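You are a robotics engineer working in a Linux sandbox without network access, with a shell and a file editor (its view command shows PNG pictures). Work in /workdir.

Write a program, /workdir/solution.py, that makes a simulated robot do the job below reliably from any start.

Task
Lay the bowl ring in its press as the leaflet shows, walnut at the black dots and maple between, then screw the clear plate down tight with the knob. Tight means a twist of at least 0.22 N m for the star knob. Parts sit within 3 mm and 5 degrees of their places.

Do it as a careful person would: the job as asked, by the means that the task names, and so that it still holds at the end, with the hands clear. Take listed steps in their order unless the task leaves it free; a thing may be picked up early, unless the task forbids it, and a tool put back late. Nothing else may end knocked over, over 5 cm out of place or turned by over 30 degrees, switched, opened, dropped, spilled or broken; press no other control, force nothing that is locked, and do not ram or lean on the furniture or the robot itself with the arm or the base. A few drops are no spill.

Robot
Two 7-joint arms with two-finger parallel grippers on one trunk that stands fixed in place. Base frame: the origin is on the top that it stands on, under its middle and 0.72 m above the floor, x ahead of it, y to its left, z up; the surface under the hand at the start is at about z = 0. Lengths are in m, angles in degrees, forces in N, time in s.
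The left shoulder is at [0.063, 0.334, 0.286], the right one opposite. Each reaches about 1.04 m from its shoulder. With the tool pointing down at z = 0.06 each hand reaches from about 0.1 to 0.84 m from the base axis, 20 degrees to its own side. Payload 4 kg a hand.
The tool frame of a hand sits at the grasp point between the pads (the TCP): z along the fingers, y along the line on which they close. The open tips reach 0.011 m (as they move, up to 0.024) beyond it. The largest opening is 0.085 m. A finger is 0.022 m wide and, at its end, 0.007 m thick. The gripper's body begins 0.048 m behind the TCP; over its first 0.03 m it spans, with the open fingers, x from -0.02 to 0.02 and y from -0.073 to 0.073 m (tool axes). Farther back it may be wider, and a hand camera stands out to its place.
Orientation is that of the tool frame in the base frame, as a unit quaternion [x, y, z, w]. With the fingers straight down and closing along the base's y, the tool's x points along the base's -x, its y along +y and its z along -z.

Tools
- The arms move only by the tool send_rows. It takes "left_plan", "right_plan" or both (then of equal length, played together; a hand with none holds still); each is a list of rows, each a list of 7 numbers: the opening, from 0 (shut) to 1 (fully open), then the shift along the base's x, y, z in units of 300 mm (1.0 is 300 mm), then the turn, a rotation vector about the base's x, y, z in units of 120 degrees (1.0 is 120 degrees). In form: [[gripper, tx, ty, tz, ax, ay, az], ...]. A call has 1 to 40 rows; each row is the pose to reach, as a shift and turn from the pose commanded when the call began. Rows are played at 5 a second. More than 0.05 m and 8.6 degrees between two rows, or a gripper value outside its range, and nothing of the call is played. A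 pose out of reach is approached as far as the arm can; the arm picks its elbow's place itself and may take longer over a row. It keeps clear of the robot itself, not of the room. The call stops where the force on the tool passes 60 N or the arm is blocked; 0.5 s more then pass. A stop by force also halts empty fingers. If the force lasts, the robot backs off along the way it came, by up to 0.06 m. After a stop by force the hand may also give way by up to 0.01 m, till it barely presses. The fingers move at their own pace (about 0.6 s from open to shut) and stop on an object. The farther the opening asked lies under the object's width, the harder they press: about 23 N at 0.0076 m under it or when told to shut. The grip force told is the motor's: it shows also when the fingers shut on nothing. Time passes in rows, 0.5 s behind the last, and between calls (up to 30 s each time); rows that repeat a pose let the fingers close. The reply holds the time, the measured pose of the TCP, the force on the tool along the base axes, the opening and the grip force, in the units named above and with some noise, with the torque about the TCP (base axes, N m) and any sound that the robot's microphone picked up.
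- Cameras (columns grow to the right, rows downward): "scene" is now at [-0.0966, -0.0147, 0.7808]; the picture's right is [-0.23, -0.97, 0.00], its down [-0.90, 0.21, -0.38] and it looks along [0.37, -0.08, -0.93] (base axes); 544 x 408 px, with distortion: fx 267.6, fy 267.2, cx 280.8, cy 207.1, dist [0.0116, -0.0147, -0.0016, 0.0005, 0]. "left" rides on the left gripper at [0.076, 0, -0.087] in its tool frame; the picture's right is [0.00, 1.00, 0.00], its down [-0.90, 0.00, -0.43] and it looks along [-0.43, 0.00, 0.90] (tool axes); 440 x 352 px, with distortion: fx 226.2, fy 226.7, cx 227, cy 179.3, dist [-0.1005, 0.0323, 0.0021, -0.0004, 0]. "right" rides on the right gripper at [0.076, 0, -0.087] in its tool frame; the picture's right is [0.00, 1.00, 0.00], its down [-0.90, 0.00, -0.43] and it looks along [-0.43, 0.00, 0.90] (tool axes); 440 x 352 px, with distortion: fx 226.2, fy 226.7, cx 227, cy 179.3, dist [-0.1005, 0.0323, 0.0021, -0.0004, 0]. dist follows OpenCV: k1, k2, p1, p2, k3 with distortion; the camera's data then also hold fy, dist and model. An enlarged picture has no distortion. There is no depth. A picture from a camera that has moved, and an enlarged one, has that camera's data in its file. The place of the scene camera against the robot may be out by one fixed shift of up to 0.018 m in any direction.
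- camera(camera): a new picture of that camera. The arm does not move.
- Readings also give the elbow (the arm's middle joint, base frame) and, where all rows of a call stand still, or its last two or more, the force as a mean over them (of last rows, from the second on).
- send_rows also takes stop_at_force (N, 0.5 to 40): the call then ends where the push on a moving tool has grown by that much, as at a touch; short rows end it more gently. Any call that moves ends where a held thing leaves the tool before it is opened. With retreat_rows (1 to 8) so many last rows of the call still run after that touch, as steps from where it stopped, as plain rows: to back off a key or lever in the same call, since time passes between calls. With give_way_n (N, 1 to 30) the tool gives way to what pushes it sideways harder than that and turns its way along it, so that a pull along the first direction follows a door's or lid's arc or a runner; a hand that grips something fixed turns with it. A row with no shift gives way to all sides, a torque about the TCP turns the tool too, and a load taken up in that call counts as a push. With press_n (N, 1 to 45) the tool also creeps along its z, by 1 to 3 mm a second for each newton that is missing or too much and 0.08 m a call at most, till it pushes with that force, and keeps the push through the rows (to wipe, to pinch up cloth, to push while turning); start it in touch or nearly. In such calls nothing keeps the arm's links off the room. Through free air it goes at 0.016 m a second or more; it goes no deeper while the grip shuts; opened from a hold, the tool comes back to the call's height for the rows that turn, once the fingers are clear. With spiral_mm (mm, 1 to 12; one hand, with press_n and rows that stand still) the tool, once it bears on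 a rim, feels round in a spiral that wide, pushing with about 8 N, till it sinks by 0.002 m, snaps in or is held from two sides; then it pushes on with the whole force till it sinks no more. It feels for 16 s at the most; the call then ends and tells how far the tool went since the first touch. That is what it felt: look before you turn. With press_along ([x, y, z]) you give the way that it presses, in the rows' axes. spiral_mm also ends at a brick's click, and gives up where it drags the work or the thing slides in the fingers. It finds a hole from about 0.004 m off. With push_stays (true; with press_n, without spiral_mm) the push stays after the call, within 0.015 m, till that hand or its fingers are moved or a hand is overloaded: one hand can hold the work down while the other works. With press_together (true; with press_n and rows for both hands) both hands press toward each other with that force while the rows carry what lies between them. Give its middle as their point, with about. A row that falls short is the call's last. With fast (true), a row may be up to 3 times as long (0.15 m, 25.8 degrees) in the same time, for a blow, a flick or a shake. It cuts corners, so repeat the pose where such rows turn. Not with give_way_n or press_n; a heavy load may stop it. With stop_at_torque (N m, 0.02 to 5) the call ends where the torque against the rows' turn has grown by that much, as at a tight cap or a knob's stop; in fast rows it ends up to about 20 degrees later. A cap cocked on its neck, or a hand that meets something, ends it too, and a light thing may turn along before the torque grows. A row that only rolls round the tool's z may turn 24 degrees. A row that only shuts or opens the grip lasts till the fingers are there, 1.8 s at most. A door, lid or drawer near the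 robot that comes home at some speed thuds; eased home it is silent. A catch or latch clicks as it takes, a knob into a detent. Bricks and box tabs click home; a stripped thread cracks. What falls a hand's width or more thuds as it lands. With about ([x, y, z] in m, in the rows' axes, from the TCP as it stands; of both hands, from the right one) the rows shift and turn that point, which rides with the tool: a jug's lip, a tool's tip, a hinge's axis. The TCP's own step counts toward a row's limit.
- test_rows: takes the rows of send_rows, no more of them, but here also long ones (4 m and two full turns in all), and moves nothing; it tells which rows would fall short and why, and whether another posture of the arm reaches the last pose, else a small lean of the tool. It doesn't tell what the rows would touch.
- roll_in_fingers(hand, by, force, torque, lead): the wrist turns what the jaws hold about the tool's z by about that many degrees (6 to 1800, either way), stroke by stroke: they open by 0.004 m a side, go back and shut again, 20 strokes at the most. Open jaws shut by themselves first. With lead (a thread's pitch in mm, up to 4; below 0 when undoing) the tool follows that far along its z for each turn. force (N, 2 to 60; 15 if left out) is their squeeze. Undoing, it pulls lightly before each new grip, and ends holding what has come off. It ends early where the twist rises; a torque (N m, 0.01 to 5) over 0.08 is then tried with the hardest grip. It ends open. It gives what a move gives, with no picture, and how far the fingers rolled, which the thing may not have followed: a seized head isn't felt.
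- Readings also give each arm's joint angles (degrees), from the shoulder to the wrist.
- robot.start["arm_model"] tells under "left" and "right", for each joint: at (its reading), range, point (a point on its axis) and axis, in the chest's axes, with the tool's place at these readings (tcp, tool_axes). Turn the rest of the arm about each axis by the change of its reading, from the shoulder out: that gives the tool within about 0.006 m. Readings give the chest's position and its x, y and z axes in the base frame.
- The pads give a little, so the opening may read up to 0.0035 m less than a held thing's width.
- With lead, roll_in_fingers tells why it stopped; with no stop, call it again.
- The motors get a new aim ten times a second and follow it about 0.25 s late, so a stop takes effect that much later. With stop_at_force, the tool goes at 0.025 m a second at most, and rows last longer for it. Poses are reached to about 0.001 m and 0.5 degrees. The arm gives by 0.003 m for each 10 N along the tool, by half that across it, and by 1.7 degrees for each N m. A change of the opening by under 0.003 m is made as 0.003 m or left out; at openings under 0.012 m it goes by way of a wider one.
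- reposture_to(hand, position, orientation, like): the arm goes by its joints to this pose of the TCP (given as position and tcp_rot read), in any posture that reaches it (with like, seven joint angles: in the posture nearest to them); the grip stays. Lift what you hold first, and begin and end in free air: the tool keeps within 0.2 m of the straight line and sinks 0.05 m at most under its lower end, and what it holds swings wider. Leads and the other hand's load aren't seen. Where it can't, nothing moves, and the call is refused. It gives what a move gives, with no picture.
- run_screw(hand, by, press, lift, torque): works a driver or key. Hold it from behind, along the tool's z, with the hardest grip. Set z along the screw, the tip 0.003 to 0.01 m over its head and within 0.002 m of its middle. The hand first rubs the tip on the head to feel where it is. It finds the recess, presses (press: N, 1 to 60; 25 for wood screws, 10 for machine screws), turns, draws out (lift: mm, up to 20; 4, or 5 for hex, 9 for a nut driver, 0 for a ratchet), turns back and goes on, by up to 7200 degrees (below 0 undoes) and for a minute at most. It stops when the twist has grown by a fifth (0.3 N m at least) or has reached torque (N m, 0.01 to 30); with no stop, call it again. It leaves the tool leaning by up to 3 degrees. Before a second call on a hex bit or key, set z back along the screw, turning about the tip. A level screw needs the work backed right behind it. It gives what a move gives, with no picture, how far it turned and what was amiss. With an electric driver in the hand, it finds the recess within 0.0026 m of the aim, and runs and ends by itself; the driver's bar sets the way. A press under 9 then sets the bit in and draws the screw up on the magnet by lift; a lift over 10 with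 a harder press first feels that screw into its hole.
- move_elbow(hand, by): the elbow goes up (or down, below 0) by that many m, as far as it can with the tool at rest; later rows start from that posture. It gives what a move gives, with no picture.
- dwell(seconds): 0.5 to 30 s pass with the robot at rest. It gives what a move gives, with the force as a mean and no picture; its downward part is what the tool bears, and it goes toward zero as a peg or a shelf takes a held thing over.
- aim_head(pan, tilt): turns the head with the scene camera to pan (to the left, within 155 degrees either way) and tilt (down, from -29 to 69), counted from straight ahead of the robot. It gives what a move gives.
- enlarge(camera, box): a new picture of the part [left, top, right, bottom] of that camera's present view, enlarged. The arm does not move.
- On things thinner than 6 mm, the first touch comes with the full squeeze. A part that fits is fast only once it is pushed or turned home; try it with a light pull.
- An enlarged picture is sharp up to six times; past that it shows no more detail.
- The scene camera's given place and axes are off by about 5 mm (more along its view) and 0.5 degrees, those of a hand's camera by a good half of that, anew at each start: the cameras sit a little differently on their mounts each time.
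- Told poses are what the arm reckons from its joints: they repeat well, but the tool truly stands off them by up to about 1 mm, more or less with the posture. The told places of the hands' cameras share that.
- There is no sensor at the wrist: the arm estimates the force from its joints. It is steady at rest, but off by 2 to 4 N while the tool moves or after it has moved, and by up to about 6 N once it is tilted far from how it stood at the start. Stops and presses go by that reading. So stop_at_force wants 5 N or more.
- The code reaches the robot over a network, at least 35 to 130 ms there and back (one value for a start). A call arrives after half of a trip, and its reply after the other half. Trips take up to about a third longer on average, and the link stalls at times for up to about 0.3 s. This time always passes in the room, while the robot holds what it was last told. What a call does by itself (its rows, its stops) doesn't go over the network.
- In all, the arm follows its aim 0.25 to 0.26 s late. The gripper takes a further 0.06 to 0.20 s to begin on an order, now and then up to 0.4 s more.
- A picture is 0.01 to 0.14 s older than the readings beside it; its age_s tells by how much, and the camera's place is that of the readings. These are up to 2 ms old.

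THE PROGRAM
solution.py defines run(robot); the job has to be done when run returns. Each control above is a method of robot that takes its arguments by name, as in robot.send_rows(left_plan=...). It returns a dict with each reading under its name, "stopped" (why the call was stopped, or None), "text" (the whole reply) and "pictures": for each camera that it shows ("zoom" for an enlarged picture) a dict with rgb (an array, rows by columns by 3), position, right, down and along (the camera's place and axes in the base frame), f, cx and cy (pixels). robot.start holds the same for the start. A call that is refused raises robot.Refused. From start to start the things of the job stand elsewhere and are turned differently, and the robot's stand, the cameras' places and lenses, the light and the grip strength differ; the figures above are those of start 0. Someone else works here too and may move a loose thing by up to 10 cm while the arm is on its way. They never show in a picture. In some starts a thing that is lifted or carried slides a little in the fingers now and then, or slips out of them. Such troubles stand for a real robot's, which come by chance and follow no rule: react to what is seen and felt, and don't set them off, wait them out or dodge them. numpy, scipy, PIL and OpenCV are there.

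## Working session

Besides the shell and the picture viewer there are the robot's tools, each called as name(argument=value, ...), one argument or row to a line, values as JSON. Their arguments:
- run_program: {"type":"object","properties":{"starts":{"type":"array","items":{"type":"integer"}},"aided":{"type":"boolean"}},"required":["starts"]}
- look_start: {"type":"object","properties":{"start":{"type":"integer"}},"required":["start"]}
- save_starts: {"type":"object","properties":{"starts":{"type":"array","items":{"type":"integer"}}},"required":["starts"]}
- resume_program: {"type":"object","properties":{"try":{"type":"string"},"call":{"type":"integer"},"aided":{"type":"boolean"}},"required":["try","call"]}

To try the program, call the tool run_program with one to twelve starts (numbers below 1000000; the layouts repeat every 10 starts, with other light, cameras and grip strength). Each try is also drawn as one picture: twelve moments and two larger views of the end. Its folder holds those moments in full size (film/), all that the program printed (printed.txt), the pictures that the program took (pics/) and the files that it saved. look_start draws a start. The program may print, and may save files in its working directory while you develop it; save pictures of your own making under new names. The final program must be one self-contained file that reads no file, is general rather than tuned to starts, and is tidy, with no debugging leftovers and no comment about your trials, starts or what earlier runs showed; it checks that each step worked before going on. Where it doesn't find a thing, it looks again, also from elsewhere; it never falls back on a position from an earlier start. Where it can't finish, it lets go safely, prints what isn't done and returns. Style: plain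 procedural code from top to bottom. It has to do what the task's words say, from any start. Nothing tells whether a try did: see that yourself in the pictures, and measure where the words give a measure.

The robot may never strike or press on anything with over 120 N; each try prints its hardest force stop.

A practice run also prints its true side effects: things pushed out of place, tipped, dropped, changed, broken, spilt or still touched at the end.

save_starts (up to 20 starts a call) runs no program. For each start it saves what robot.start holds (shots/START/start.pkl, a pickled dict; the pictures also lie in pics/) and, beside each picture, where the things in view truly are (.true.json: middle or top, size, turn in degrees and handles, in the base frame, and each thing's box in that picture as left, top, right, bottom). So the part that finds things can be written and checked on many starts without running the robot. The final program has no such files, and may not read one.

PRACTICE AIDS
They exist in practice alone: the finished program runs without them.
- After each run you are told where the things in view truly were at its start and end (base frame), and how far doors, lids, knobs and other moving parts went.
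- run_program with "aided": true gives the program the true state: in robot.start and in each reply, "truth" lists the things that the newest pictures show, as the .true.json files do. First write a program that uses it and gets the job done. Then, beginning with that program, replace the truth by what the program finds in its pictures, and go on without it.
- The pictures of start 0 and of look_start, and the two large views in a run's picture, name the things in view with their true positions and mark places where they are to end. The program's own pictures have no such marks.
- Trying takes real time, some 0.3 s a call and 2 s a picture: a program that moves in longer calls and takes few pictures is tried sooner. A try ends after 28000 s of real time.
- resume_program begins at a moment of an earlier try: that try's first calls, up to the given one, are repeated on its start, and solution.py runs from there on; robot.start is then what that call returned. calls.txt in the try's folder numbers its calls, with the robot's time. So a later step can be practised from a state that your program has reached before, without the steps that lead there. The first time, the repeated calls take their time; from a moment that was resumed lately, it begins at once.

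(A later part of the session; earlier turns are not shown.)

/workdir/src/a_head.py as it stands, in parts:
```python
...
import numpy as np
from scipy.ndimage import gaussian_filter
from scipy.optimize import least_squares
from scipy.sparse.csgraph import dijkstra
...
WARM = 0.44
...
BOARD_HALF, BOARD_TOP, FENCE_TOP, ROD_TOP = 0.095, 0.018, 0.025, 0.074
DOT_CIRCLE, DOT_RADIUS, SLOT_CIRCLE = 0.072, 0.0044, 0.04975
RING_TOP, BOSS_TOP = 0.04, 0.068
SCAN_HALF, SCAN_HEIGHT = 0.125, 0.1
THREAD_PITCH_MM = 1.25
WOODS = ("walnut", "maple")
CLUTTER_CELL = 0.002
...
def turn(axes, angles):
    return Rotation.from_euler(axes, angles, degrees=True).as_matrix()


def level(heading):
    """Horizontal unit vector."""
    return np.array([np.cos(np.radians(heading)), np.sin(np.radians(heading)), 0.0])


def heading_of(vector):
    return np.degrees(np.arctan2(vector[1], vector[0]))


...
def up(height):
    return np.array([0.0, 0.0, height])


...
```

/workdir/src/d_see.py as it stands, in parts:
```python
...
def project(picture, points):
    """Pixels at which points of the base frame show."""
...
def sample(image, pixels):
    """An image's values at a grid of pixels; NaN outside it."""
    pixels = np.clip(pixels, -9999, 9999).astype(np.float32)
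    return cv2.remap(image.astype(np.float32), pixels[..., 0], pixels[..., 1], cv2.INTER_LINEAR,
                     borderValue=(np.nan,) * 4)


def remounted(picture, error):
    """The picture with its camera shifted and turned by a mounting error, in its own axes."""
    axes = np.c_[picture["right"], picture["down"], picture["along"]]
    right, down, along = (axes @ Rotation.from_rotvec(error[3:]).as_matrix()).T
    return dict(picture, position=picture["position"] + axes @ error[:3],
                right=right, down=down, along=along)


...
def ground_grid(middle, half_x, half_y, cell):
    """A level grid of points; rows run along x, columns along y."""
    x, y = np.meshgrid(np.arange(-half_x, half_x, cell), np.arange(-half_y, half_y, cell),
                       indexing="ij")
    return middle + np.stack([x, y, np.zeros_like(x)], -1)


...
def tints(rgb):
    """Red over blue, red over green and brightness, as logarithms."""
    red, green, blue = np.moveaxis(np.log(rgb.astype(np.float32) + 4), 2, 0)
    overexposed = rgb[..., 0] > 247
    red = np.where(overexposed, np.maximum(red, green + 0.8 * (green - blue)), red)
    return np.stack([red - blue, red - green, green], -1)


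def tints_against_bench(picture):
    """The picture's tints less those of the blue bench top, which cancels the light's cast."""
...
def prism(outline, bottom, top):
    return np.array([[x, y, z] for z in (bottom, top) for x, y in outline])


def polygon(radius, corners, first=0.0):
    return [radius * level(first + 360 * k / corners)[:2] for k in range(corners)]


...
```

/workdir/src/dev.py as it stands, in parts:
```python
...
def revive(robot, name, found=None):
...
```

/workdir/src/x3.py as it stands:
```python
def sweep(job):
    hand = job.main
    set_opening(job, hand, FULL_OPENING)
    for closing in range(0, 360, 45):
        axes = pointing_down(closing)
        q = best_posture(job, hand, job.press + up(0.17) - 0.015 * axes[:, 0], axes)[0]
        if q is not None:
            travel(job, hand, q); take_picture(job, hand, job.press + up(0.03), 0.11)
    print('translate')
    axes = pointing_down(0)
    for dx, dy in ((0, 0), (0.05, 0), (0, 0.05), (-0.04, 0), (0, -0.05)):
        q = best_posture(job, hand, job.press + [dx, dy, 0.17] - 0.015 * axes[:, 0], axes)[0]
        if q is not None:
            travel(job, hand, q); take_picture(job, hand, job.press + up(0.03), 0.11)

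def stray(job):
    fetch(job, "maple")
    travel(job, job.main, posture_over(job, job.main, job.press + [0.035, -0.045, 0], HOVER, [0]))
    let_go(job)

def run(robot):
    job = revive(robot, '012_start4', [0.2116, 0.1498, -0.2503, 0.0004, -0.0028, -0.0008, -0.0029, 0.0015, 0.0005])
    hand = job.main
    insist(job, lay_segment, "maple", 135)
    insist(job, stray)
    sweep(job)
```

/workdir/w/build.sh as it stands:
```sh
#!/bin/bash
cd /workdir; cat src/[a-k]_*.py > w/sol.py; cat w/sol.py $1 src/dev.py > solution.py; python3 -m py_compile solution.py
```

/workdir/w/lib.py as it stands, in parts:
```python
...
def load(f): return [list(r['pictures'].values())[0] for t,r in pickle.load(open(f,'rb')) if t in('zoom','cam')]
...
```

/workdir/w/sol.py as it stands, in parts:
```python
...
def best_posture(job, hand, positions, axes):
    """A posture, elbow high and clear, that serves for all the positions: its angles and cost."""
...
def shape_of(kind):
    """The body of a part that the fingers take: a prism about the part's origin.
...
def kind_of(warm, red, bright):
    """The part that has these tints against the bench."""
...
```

View /workdir/w/a.png

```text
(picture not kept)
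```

```bash
cd /workdir; cat > src/f_scan.py <<'E'
# ---------------------------------------------------------------- the press in three dimensions

def slot_pose(job, slot):
    heading = job.press_heading + 45 * slot
    return job.press + SLOT_CIRCLE * level(heading) + up(BOARD_TOP + 0.011), turn("Z", heading)


def covered(points, outline, pose, margin=0.0):
    """Which points lie over an upright convex outline, widened by a margin."""
    corners = np.array(outline)
    sides = np.roll(corners, -1, axis=0) - corners
    normals = sides[:, ::-1] * [1, -1] / np.linalg.norm(sides, axis=1, keepdims=True)
    local = ((points - pose[0]) @ pose[1])[..., :2]
    return np.all(local @ normals.T < np.sum(corners * normals, axis=1) + margin, axis=-1)


def known_heights(job, points):
    """How high the press, with what has been laid in it, stands over the points."""
    press = (job.press, turn("Z", job.press_heading))
    heights = np.zeros(points.shape[:-1])
    for apothem, corners, height in ((BOARD_HALF, 4, BOARD_TOP), (0.078, 8, FENCE_TOP),
                                     (0.065, 8, BOARD_TOP), (0.0345, 8, 0.024)):
        outline = polygon(apothem / np.cos(np.pi / corners), corners, 180 / corners)
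        heights[covered(points, outline, press)] = height
    for slot in job.laid:
        heights[covered(points, shape_of("maple").outline, slot_pose(job, slot), 0.0005)] = RING_TOP
    if job.plate_on:
        heights[covered(points, shape_of("plate").outline, press)] = BOSS_TOP
    heights[covered(points, polygon(0.0045, 8), press)] = ROD_TOP
    return heights


def compare_views(pictures, middle):
    """For each millimetre cube over a place: how much the views of it disagree, and its tints."""
    grid = ground_grid(middle, SCAN_HALF, SCAN_HALF, 0.001)
    images = []
    for picture in pictures:
        image = tints_against_bench(picture)
        grain = image[..., 2] - cv2.GaussianBlur(image[..., 2], (0, 0), 4)
        images.append(np.dstack([cv2.GaussianBlur(image, (0, 0), 1), 0.2 * np.tanh(grain / 0.05)]))
    discord, colours = [], []
    for height in np.arange(0, SCAN_HEIGHT, 0.001):
        views = np.array([sample(image, project(picture, grid + up(height)))
                          for image, picture in zip(images, pictures)])
        ranked, count = np.sort(views, axis=0), np.isfinite(views).sum(0, keepdims=True)
        median = (np.take_along_axis(ranked, (count - 1) // 2, 0)
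                  + np.take_along_axis(ranked, count // 2, 0))[0] / 2
        misfit = np.abs(views - median) @ np.float32([1, 0, 0.3, 1])
        discord.append(np.fmin(misfit, 0.15).mean(0))
        colours.append(np.nan_to_num(median[..., :3]).astype(np.float16))
    return SimpleNamespace(grid=grid, discord=np.array(discord), colours=np.array(colours))


def slot_content(job, scan, slot):
    """The wood of the segment that sits level and fully down in a slot, or None."""
    pose = slot_pose(job, slot)
    core = covered(scan.grid, shape_of("maple").outline, pose, -0.004)
    left = (scan.grid - pose[0]) @ pose[1][:, 1] > 0
    heights = [0.001 * scan.discord[:, core & half].mean(1).argmin() for half in (left, ~left)]
    tint = np.median(scan.colours[round(RING_TOP * 1000), core].astype(float), axis=0)
    print("   slot", slot, np.round(heights, 3), tint.round(2))
    if np.allclose(heights, RING_TOP, atol=0.0015):
        return "walnut" if kind_of(*tint) == "walnut" else "maple"
    return None


def surface_of(kind):
    """Points about 3 mm apart on a part's surface, and their normals times their areas."""
    shape = shape_of(kind)
    flat = ground_grid(np.zeros(3), 0.03, 0.03, 0.003).reshape(-1, 3)
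    flat = flat[covered(flat, shape.outline, (np.zeros(3), np.eye(3)))]
    patches = [(point + up(side * shape.half), up(side * 9e-6)) for point in flat for side in (1, -1)]
    rim = prism(shape.outline, 0, 0)[:len(shape.outline)]
    for start, end in zip(rim, np.roll(rim, -1, axis=0)):
        pieces = 1 + int(np.linalg.norm(end - start) / 0.004)
        for k, share in product(range(pieces), (-0.8, -0.4, 0, 0.4, 0.8)):
            patches.append((start + (k + 0.5) / pieces * (end - start) + up(share * shape.half),
                            np.cross(end - start, up(0.4 * shape.half)) / pieces))
    return np.array(patches).transpose(1, 0, 2)


def find_stray(job, scan, kind):
    """The pose of a part that best explains where the views contradict the press as it is known."""
    known = (known_heights(job, scan.grid) * 1000).round().astype(int)
    gain = np.take_along_axis(scan.discord, known[None], 0) - scan.discord
    redness = scan.colours[..., 1] - 0.4 * scan.colours[..., 0]
    gain[(scan.colours[..., 0] < WARM) | ((redness > 0.25) != (kind == "knob"))] = -0.03
    gain[np.arange(len(gain))[:, None, None] < known + 5] = -0.03
    points, areas = surface_of(kind)
    rough = gaussian_filter(gain, (1.5, 3, 3))
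    seeds = np.argwhere(rough >= np.percentile(rough, 99.8))[job.random.integers(0, rough.size // 600, 6000)]
    axes = Rotation.random(len(seeds), random_state=job.random).as_matrix()
    positions = scan.grid[seeds[:, 1], seeds[:, 2]] + np.outer(0.001 * seeds[:, 0] - shape_of(kind).half, up(1))
    for spread in np.geomspace(0.006, 0.0006, 22):
        volume = gaussian_filter(gain, 400 * spread * np.array([1, 1, 1]))
        cells = (positions[:, None] + points @ axes.transpose(0, 2, 1) - scan.grid[0, 0]) * 1000
        cells = np.clip(np.roll(cells.round().astype(int), 1, axis=2), 0, np.array(gain.shape) - 1)
        facing = np.maximum(axes[:, 2] @ areas.T, 0)
        scores = 1e6 * np.sum(volume[tuple(cells.T)].T * facing, axis=1)
        best = np.argsort(-scores)[:150]
        found = SimpleNamespace(kind=kind, position=positions[best[0]], axes=axes[best[0]], gain=scores[best[0]])
        nudges = job.random.normal(0, spread, (1500, 6)) * (np.arange(1500) >= 150)[:, None]
        positions = np.tile(positions[best], (10, 1)) + 0.6 * nudges[:, :3]
        axes = Rotation.from_rotvec(nudges[:, 3:] / 0.025).as_matrix() @ np.tile(axes[best], (10, 1, 1))
    return found


E
python3 - <<'E'
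def sub(f,a,b):
    s=open(f).read(); assert s.count(a)==1,(f,a,s.count(a)); open(f,'w').write(s.replace(a,b))
sub('src/a_head.py','THREAD_PITCH_MM = 1.25\n','RING_TOP, BOSS_TOP = 0.04, 0.068\nSCAN_HALF, SCAN_HEIGHT = 0.125, 0.1\nTHREAD_PITCH_MM = 1.25\n')
sub('src/a_head.py','from scipy.optimize','from scipy.ndimage import gaussian_filter\nfrom scipy.optimize')
sub('src/d_see.py','borderValue=(np.nan,) * 3)','borderValue=(np.nan,) * 4)')
E
w/build.sh src/x3.py; cat > w/mvs.py <<'E'
import sys,pickle,json,time; sys.path.insert(0,'w')
from sol import *
np.set_printoptions(precision=3,suppress=True,linewidth=200)
L=pickle.load(open('runs/014_start4/log.pkl','rb'))
found=np.array([0.2116, 0.1498, -0.2503, 0.0004, -0.0028, -0.0008, -0.0029, 0.0015, 0.0005])
job=SimpleNamespace(press=np.array([*found[:2],0]),press_heading=found[2],laid=set(),plate_on=False,random=np.random.default_rng(0))
for ids in ((123,125,127,129,131,133,135,137),(123,127,131,135)):
    pics=[remounted(L[i][2]['pictures']['zoom'],found[3:]) for i in ids]
    t=time.time(); scan=compare_views(pics,job.press); print(time.time()-t)
    job.laid={k for k in range(8) if slot_content(job,scan,k)}
    print(job.laid)
    for it in range(4):
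        t=time.time(); f=find_stray(job,scan,'maple'); print(f.position,'y',f.axes[:,1],round(heading_of(f.axes[:,1])),'tilt',np.degrees(np.arccos(f.axes[2,2])).round(),f.gain.round(1),round(time.time()-t,1))
        scan.discord[:,np.linalg.norm((scan.grid-f.position)[...,:2],axis=2)<0.033]=0
    for k in ('plate','knob'):
        f=find_stray(job,compare_views(pics,job.press),k); print(k,f.position,f.gain)
E
python3 w/mvs.py
```

```text
3.9602389335632324
   slot 0 [0.04 0.04] [ 0.82  0.43 -0.22]
   slot 1 [0.02  0.019] [0.71 0.26 0.17]
   slot 2 [0.04  0.043] [ 0.64  0.36 -0.13]
   slot 3 [0.04 0.04] [0.62 0.24 0.5 ]
   slot 4 [0.04 0.04] [ 0.68  0.38 -0.36]
   slot 5 [0.017 0.02 ] [0.71 0.27 0.16]
   slot 6 [0.047 0.019] [0.71 0.27 0.19]
   slot 7 [0.02  0.047] [0.72 0.26 0.03]
{0, 3, 4}
[0.225 0.11  0.035] y [-0.461  0.791  0.403] 120 tilt 95.0 86.6 2.8
[0.213 0.197 0.031] y [-0.989 -0.01  -0.15 ] -179 tilt 9.0 40.6 2.9
[0.141 0.092 0.032] y [ 0.683 -0.731  0.003] -47 tilt 26.0 35.2 2.7
[0.148 0.212 0.012] y [0.709 0.704 0.041] 45 tilt 89.0 34.9 2.9
plate [0.225 0.11  0.042] 66.36107172073092
knob [ 0.354  0.047 -0.006] 3.0398459964966786
2.806777000427246
   slot 0 [0.04 0.04] [ 0.82  0.43 -0.21]
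   slot 1 [0.02  0.019] [0.71 0.26 0.21]
   slot 2 [0.04  0.044] [ 0.64  0.36 -0.14]
   slot 3 [0.04 0.04] [0.63 0.24 0.53]
   slot 4 [0.04 0.04] [ 0.68  0.38 -0.36]
   slot 5 [0.018 0.02 ] [0.71 0.26 0.17]
   slot 6 [0.046 0.02 ] [0.72 0.27 0.19]
   slot 7 [0.02  0.049] [0.72 0.27 0.05]
{0, 3, 4}
[0.227 0.11  0.036] y [ 0.332 -0.874 -0.355] -69 tilt 99.0 83.9 2.9
[0.15  0.213 0.013] y [ 0.718  0.696 -0.018] 44 tilt 90.0 48.0 2.8
[0.141 0.093 0.032] y [-0.689  0.725  0.028] 134 tilt 154.0 39.3 2.8
[0.275 0.088 0.01 ] y [-0.724 -0.689  0.02 ] -136 tilt 91.0 41.4 2.9
plate [0.224 0.11  0.04 ] 67.29288377989212
knob [0.357 0.049 0.004] 7.342748481007022
```

```bash
cd /workdir; python3 - <<'E'
def cut(f,a,b,new):
    s=open(f).read(); i=s.index(a); j=s.index(b,i) if b else len(s); open(f,'w').write(s[:i]+new+s[j:])
cut('src/f_scan.py','def find_stray',None,'''def find_stray(job, scan, kind):
    """The pose of a part that best explains where the views contradict the press as it is known.

    Random poses are bred: the best are kept and nudged, less in each round.
    """
    known = (known_heights(job, scan.grid) * 1000).round().astype(int)
    gain = np.take_along_axis(scan.discord, known[None], 0) - scan.discord
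    redness = scan.colours[..., 1] - 0.4 * scan.colours[..., 0]
    gain[(scan.colours[..., 0] < WARM) | ((redness > 0.25) != (kind == "knob"))] = -0.03
    gain[np.arange(len(gain))[:, None, None] < known + 5] = -0.03
    points, areas = surface_of(kind)
    rough = gaussian_filter(gain, (1.5, 3, 3))
    seeds = job.random.choice(np.argwhere(rough >= np.percentile(rough, 99.8)), 6000)
    positions = scan.grid[seeds[:, 1], seeds[:, 2]]
    positions[:, 2] = 0.001 * seeds[:, 0] - shape_of(kind).half
    axes = Rotation.from_quat(job.random.normal(size=(len(seeds), 4))).as_matrix()
    for blur, spreads in ((2, (6, 5, 4, 4, 3, 3)), (1, (3, 2, 2, 1.5, 1.5, 1, 1, 0.7, 0.7, 0.5))):
        volume = gaussian_filter(gain, blur)
        for spread in spreads:
            cells = positions[:, None] + points @ axes.transpose(0, 2, 1) - scan.grid[0, 0]
            x, y, z = (1000 * cells).round().astype(int).transpose(2, 0, 1)
            x, y = np.clip([x, y], 0, len(known) - 1)
            facing = 1e6 * np.maximum(axes[:, 2] @ areas.T, 0)
            scores = np.sum(volume[np.clip(z, 0, len(gain) - 1), x, y] * facing, axis=1)
            scores -= 0.1 * np.clip(known[x, y] - z - 1, 0, 5).sum(1)
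            best = np.argsort(-scores)[:150]
            stray = SimpleNamespace(kind=kind, position=positions[best[0]], axes=axes[best[0]],
                                    evidence=scores[best[0]])
            nudges = job.random.normal(0, 0.001 * spread, (1500, 6))
            nudges[:150] = 0
            positions = np.tile(positions[best], (10, 1)) + 0.6 * nudges[:, :3]
            axes = (Rotation.from_rotvec(nudges[:, 3:] / 0.025).as_matrix()
                    @ np.tile(axes[best], (10, 1, 1)))
    return stray


''')
E
sed -i 's/f.gain/f.evidence/g' w/mvs.py; w/build.sh src/x3.py; python3 w/mvs.py | grep -v slot
```

```text
3.9369022846221924
{0, 3, 4}
[0.224 0.109 0.036] y [ 0.447 -0.807 -0.386] -61 tilt 94.0 76.7 1.2
[0.215 0.198 0.031] y [ 0.987 -0.003  0.158] 0 tilt 170.0 32.5 1.0
[0.141 0.092 0.032] y [-0.672  0.74   0.005] 132 tilt 156.0 27.7 1.1
[0.157 0.205 0.038] y [0.718 0.696 0.026] 44 tilt 89.0 5.3 1.0
plate [0.225 0.111 0.041] 61.36055722518739
knob [0.316 0.091 0.073] -13.632712679382228
2.8303894996643066
{0, 3, 4}
[0.226 0.11  0.036] y [ 0.326 -0.868 -0.375] -69 tilt 99.0 75.9 1.1
[0.141 0.092 0.032] y [-0.673  0.739  0.01 ] 132 tilt 156.0 28.2 1.0
[0.147 0.211 0.033] y [-0.715 -0.693 -0.096] -136 tilt 87.0 7.9 1.1
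[0.215 0.198 0.031] y [-0.987 -0.003 -0.16 ] -180 tilt 11.0 19.0 1.0
plate [0.224 0.11  0.041] 61.59816056231584
knob [0.318 0.092 0.07 ] -7.032725998997539
```

```bash
cd /workdir; cat > src/x4.py <<'E'
def run(robot):
    job = revive(robot, '012_start7')
    h='left'; p,a=job.aim[h]
    for shift in ([0,-0.032,0],[0,-0.01,0],[0.02,-0.032,0],[0,0,0.05],[0.05,0,0.0]):
        pos=p+shift
        q,c=best_posture(job,h,[pos,pos*[1,1,0]+up(0.036)],a)
        print(shift,None if q is None else q.round(),c)
        for like in (q,None):
            try:
                kw={} if like is None else {'like':like.tolist()}
                r=robot.reposture_to(hand=h,position=pos.tolist(),orientation=Rotation.from_matrix(a).as_quat().tolist(),**kw)
                return
            except robot.Refused as e: pass
        print(robot.test_rows(left_plan=[[0.2,*(np.array(shift)/0.3),0,0,0]])['text'][:300])
E
w/build.sh src/x4.py
```

```text
(no output)
```

resume_program(
  try="012_start7",
  call=102,
  aided=true,
)

```text
start 7: the program crashed; ended at 228 s after 0 calls; force stops 0; side effects: br walnut1 is still touched; picture: runs/015_start7/film.png
truly, at the start (base frame, m): walnut segment middle [0.274, 0.35, 0.011], turned 169.0 degrees; maple segment middle [0.458, 0.178, 0.011], turned 149.0 degrees; walnut segment middle [0.126, -0.122, 0.011], turned -17.0 degrees; maple segment middle [0.466, 0.282, 0.011], turned -75.0 degrees; maple segment middle [0.379, -0.165, 0.011], turned -23.0 degrees; walnut segment middle [0.455, -0.162, 0.011], turned 59.0 degrees; maple segment middle [0.351, 0.294, 0.011], turned -61.0 degrees; press plate middle [0.326, 0.457, 0.014], turned -89.0 degrees; star knob middle [0.212, -0.072, 0.012], turned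 29.0 degrees; bowl ring leaflet middle [0.608, 0.053, 0.133], turned -88.0 degrees; long walnut strip middle [0.57, 0.65, 0.011], turned -22.0 degrees
truly, at the end (base frame, m): walnut segment middle [0.272, 0.352, 0.1], turned 180.0 degrees; maple segment middle [0.458, 0.178, 0.011], turned 149.0 degrees; walnut segment middle [0.36, 0.149, 0.029], turned -90.0 degrees; maple segment middle [0.466, 0.282, 0.011], turned -75.0 degrees; walnut segment middle [0.182, 0.436, 0.011], turned -75.0 degrees; maple segment middle [0.379, -0.165, 0.011], turned -23.0 degrees; walnut segment middle [0.311, 0.2, 0.029], turned 0.0 degrees; maple segment middle [0.351, 0.294, 0.011], turned -61.0 degrees; press plate middle [0.326, 0.457, 0.014], turned -89.0 degrees; star knob middle [0.212, -0.072, 0.012], turned 29.0 degrees; long walnut strip middle [0.57, 0.65, 0.011], turned -22.0 degrees; bowl ring leaflet middle [0.608, 0.053, 0.133], turned -88.0 degrees
real 0
Traceback (most recent call last):
  File "solution.py", line 1221, in run
    _run(p)
    ~~~~^^^
  File "solution.py", line 1182, in run
    job = revive(robot, '012_start7')
  File "solution.py", line 1230, in revive
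    found = eval(line[line.index('['):line.index(']') + 1])
                                      ~~~~~~~~~~^^^^^
ValueError: substring not found
```

```bash
cd /workdir; sed -i "s/revive(robot, '012_start7')/revive(robot, '012_start7', [0.3109,0.1497,0.15,0.0007,-0.0003,-0.0011,-0.0041,0,0])/" src/x4.py; w/build.sh src/x4.py
```

```text
(no output)
```

resume_program(
  try="012_start7",
  call=102,
  aided=true,
)

```text
start 7: the program ran to its end; ended at 230 s after 2 calls; force stops 0; side effects: none; picture: runs/016_start7/film.png
truly, at the start (base frame, m): walnut segment middle [0.274, 0.35, 0.011], turned 169.0 degrees; maple segment middle [0.458, 0.178, 0.011], turned 149.0 degrees; walnut segment middle [0.126, -0.122, 0.011], turned -17.0 degrees; maple segment middle [0.466, 0.282, 0.011], turned -75.0 degrees; maple segment middle [0.379, -0.165, 0.011], turned -23.0 degrees; walnut segment middle [0.455, -0.162, 0.011], turned 59.0 degrees; maple segment middle [0.351, 0.294, 0.011], turned -61.0 degrees; press plate middle [0.326, 0.457, 0.014], turned -89.0 degrees; star knob middle [0.212, -0.072, 0.012], turned 29.0 degrees; bowl ring leaflet middle [0.608, 0.053, 0.133], turned -88.0 degrees; long walnut strip middle [0.57, 0.65, 0.011], turned -22.0 degrees
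truly, at the end (base frame, m): walnut segment middle [0.291, 0.307, 0.011], turned -177.0 degrees; maple segment middle [0.458, 0.178, 0.011], turned 149.0 degrees; walnut segment middle [0.36, 0.149, 0.029], turned -90.0 degrees; maple segment middle [0.466, 0.282, 0.011], turned -75.0 degrees; walnut segment middle [0.182, 0.436, 0.011], turned -75.0 degrees; maple segment middle [0.379, -0.165, 0.011], turned -23.0 degrees; walnut segment middle [0.311, 0.2, 0.029], turned 0.0 degrees; maple segment middle [0.351, 0.294, 0.011], turned -61.0 degrees; press plate middle [0.326, 0.457, 0.014], turned -89.0 degrees; star knob middle [0.212, -0.072, 0.012], turned 29.0 degrees; bowl ring leaflet middle [0.608, 0.053, 0.133], turned -88.0 degrees
[0, -0.032, 0] [-27.  19. -36. 131.  12.  47. 162.] 0.48
   REFUSED reposture_to it found no way there; nothing moved
   #1 repos 230.2s l [0.2722, 0.324, 0.1247] [-1.4, -0.3, 1.6] 0.0188 0.1 [53, 27, 70, 133, -27, 53, -142] heard: thud stopped (left hand): the held thing left the tool; the commanded pose is now the measured one
real 4
```

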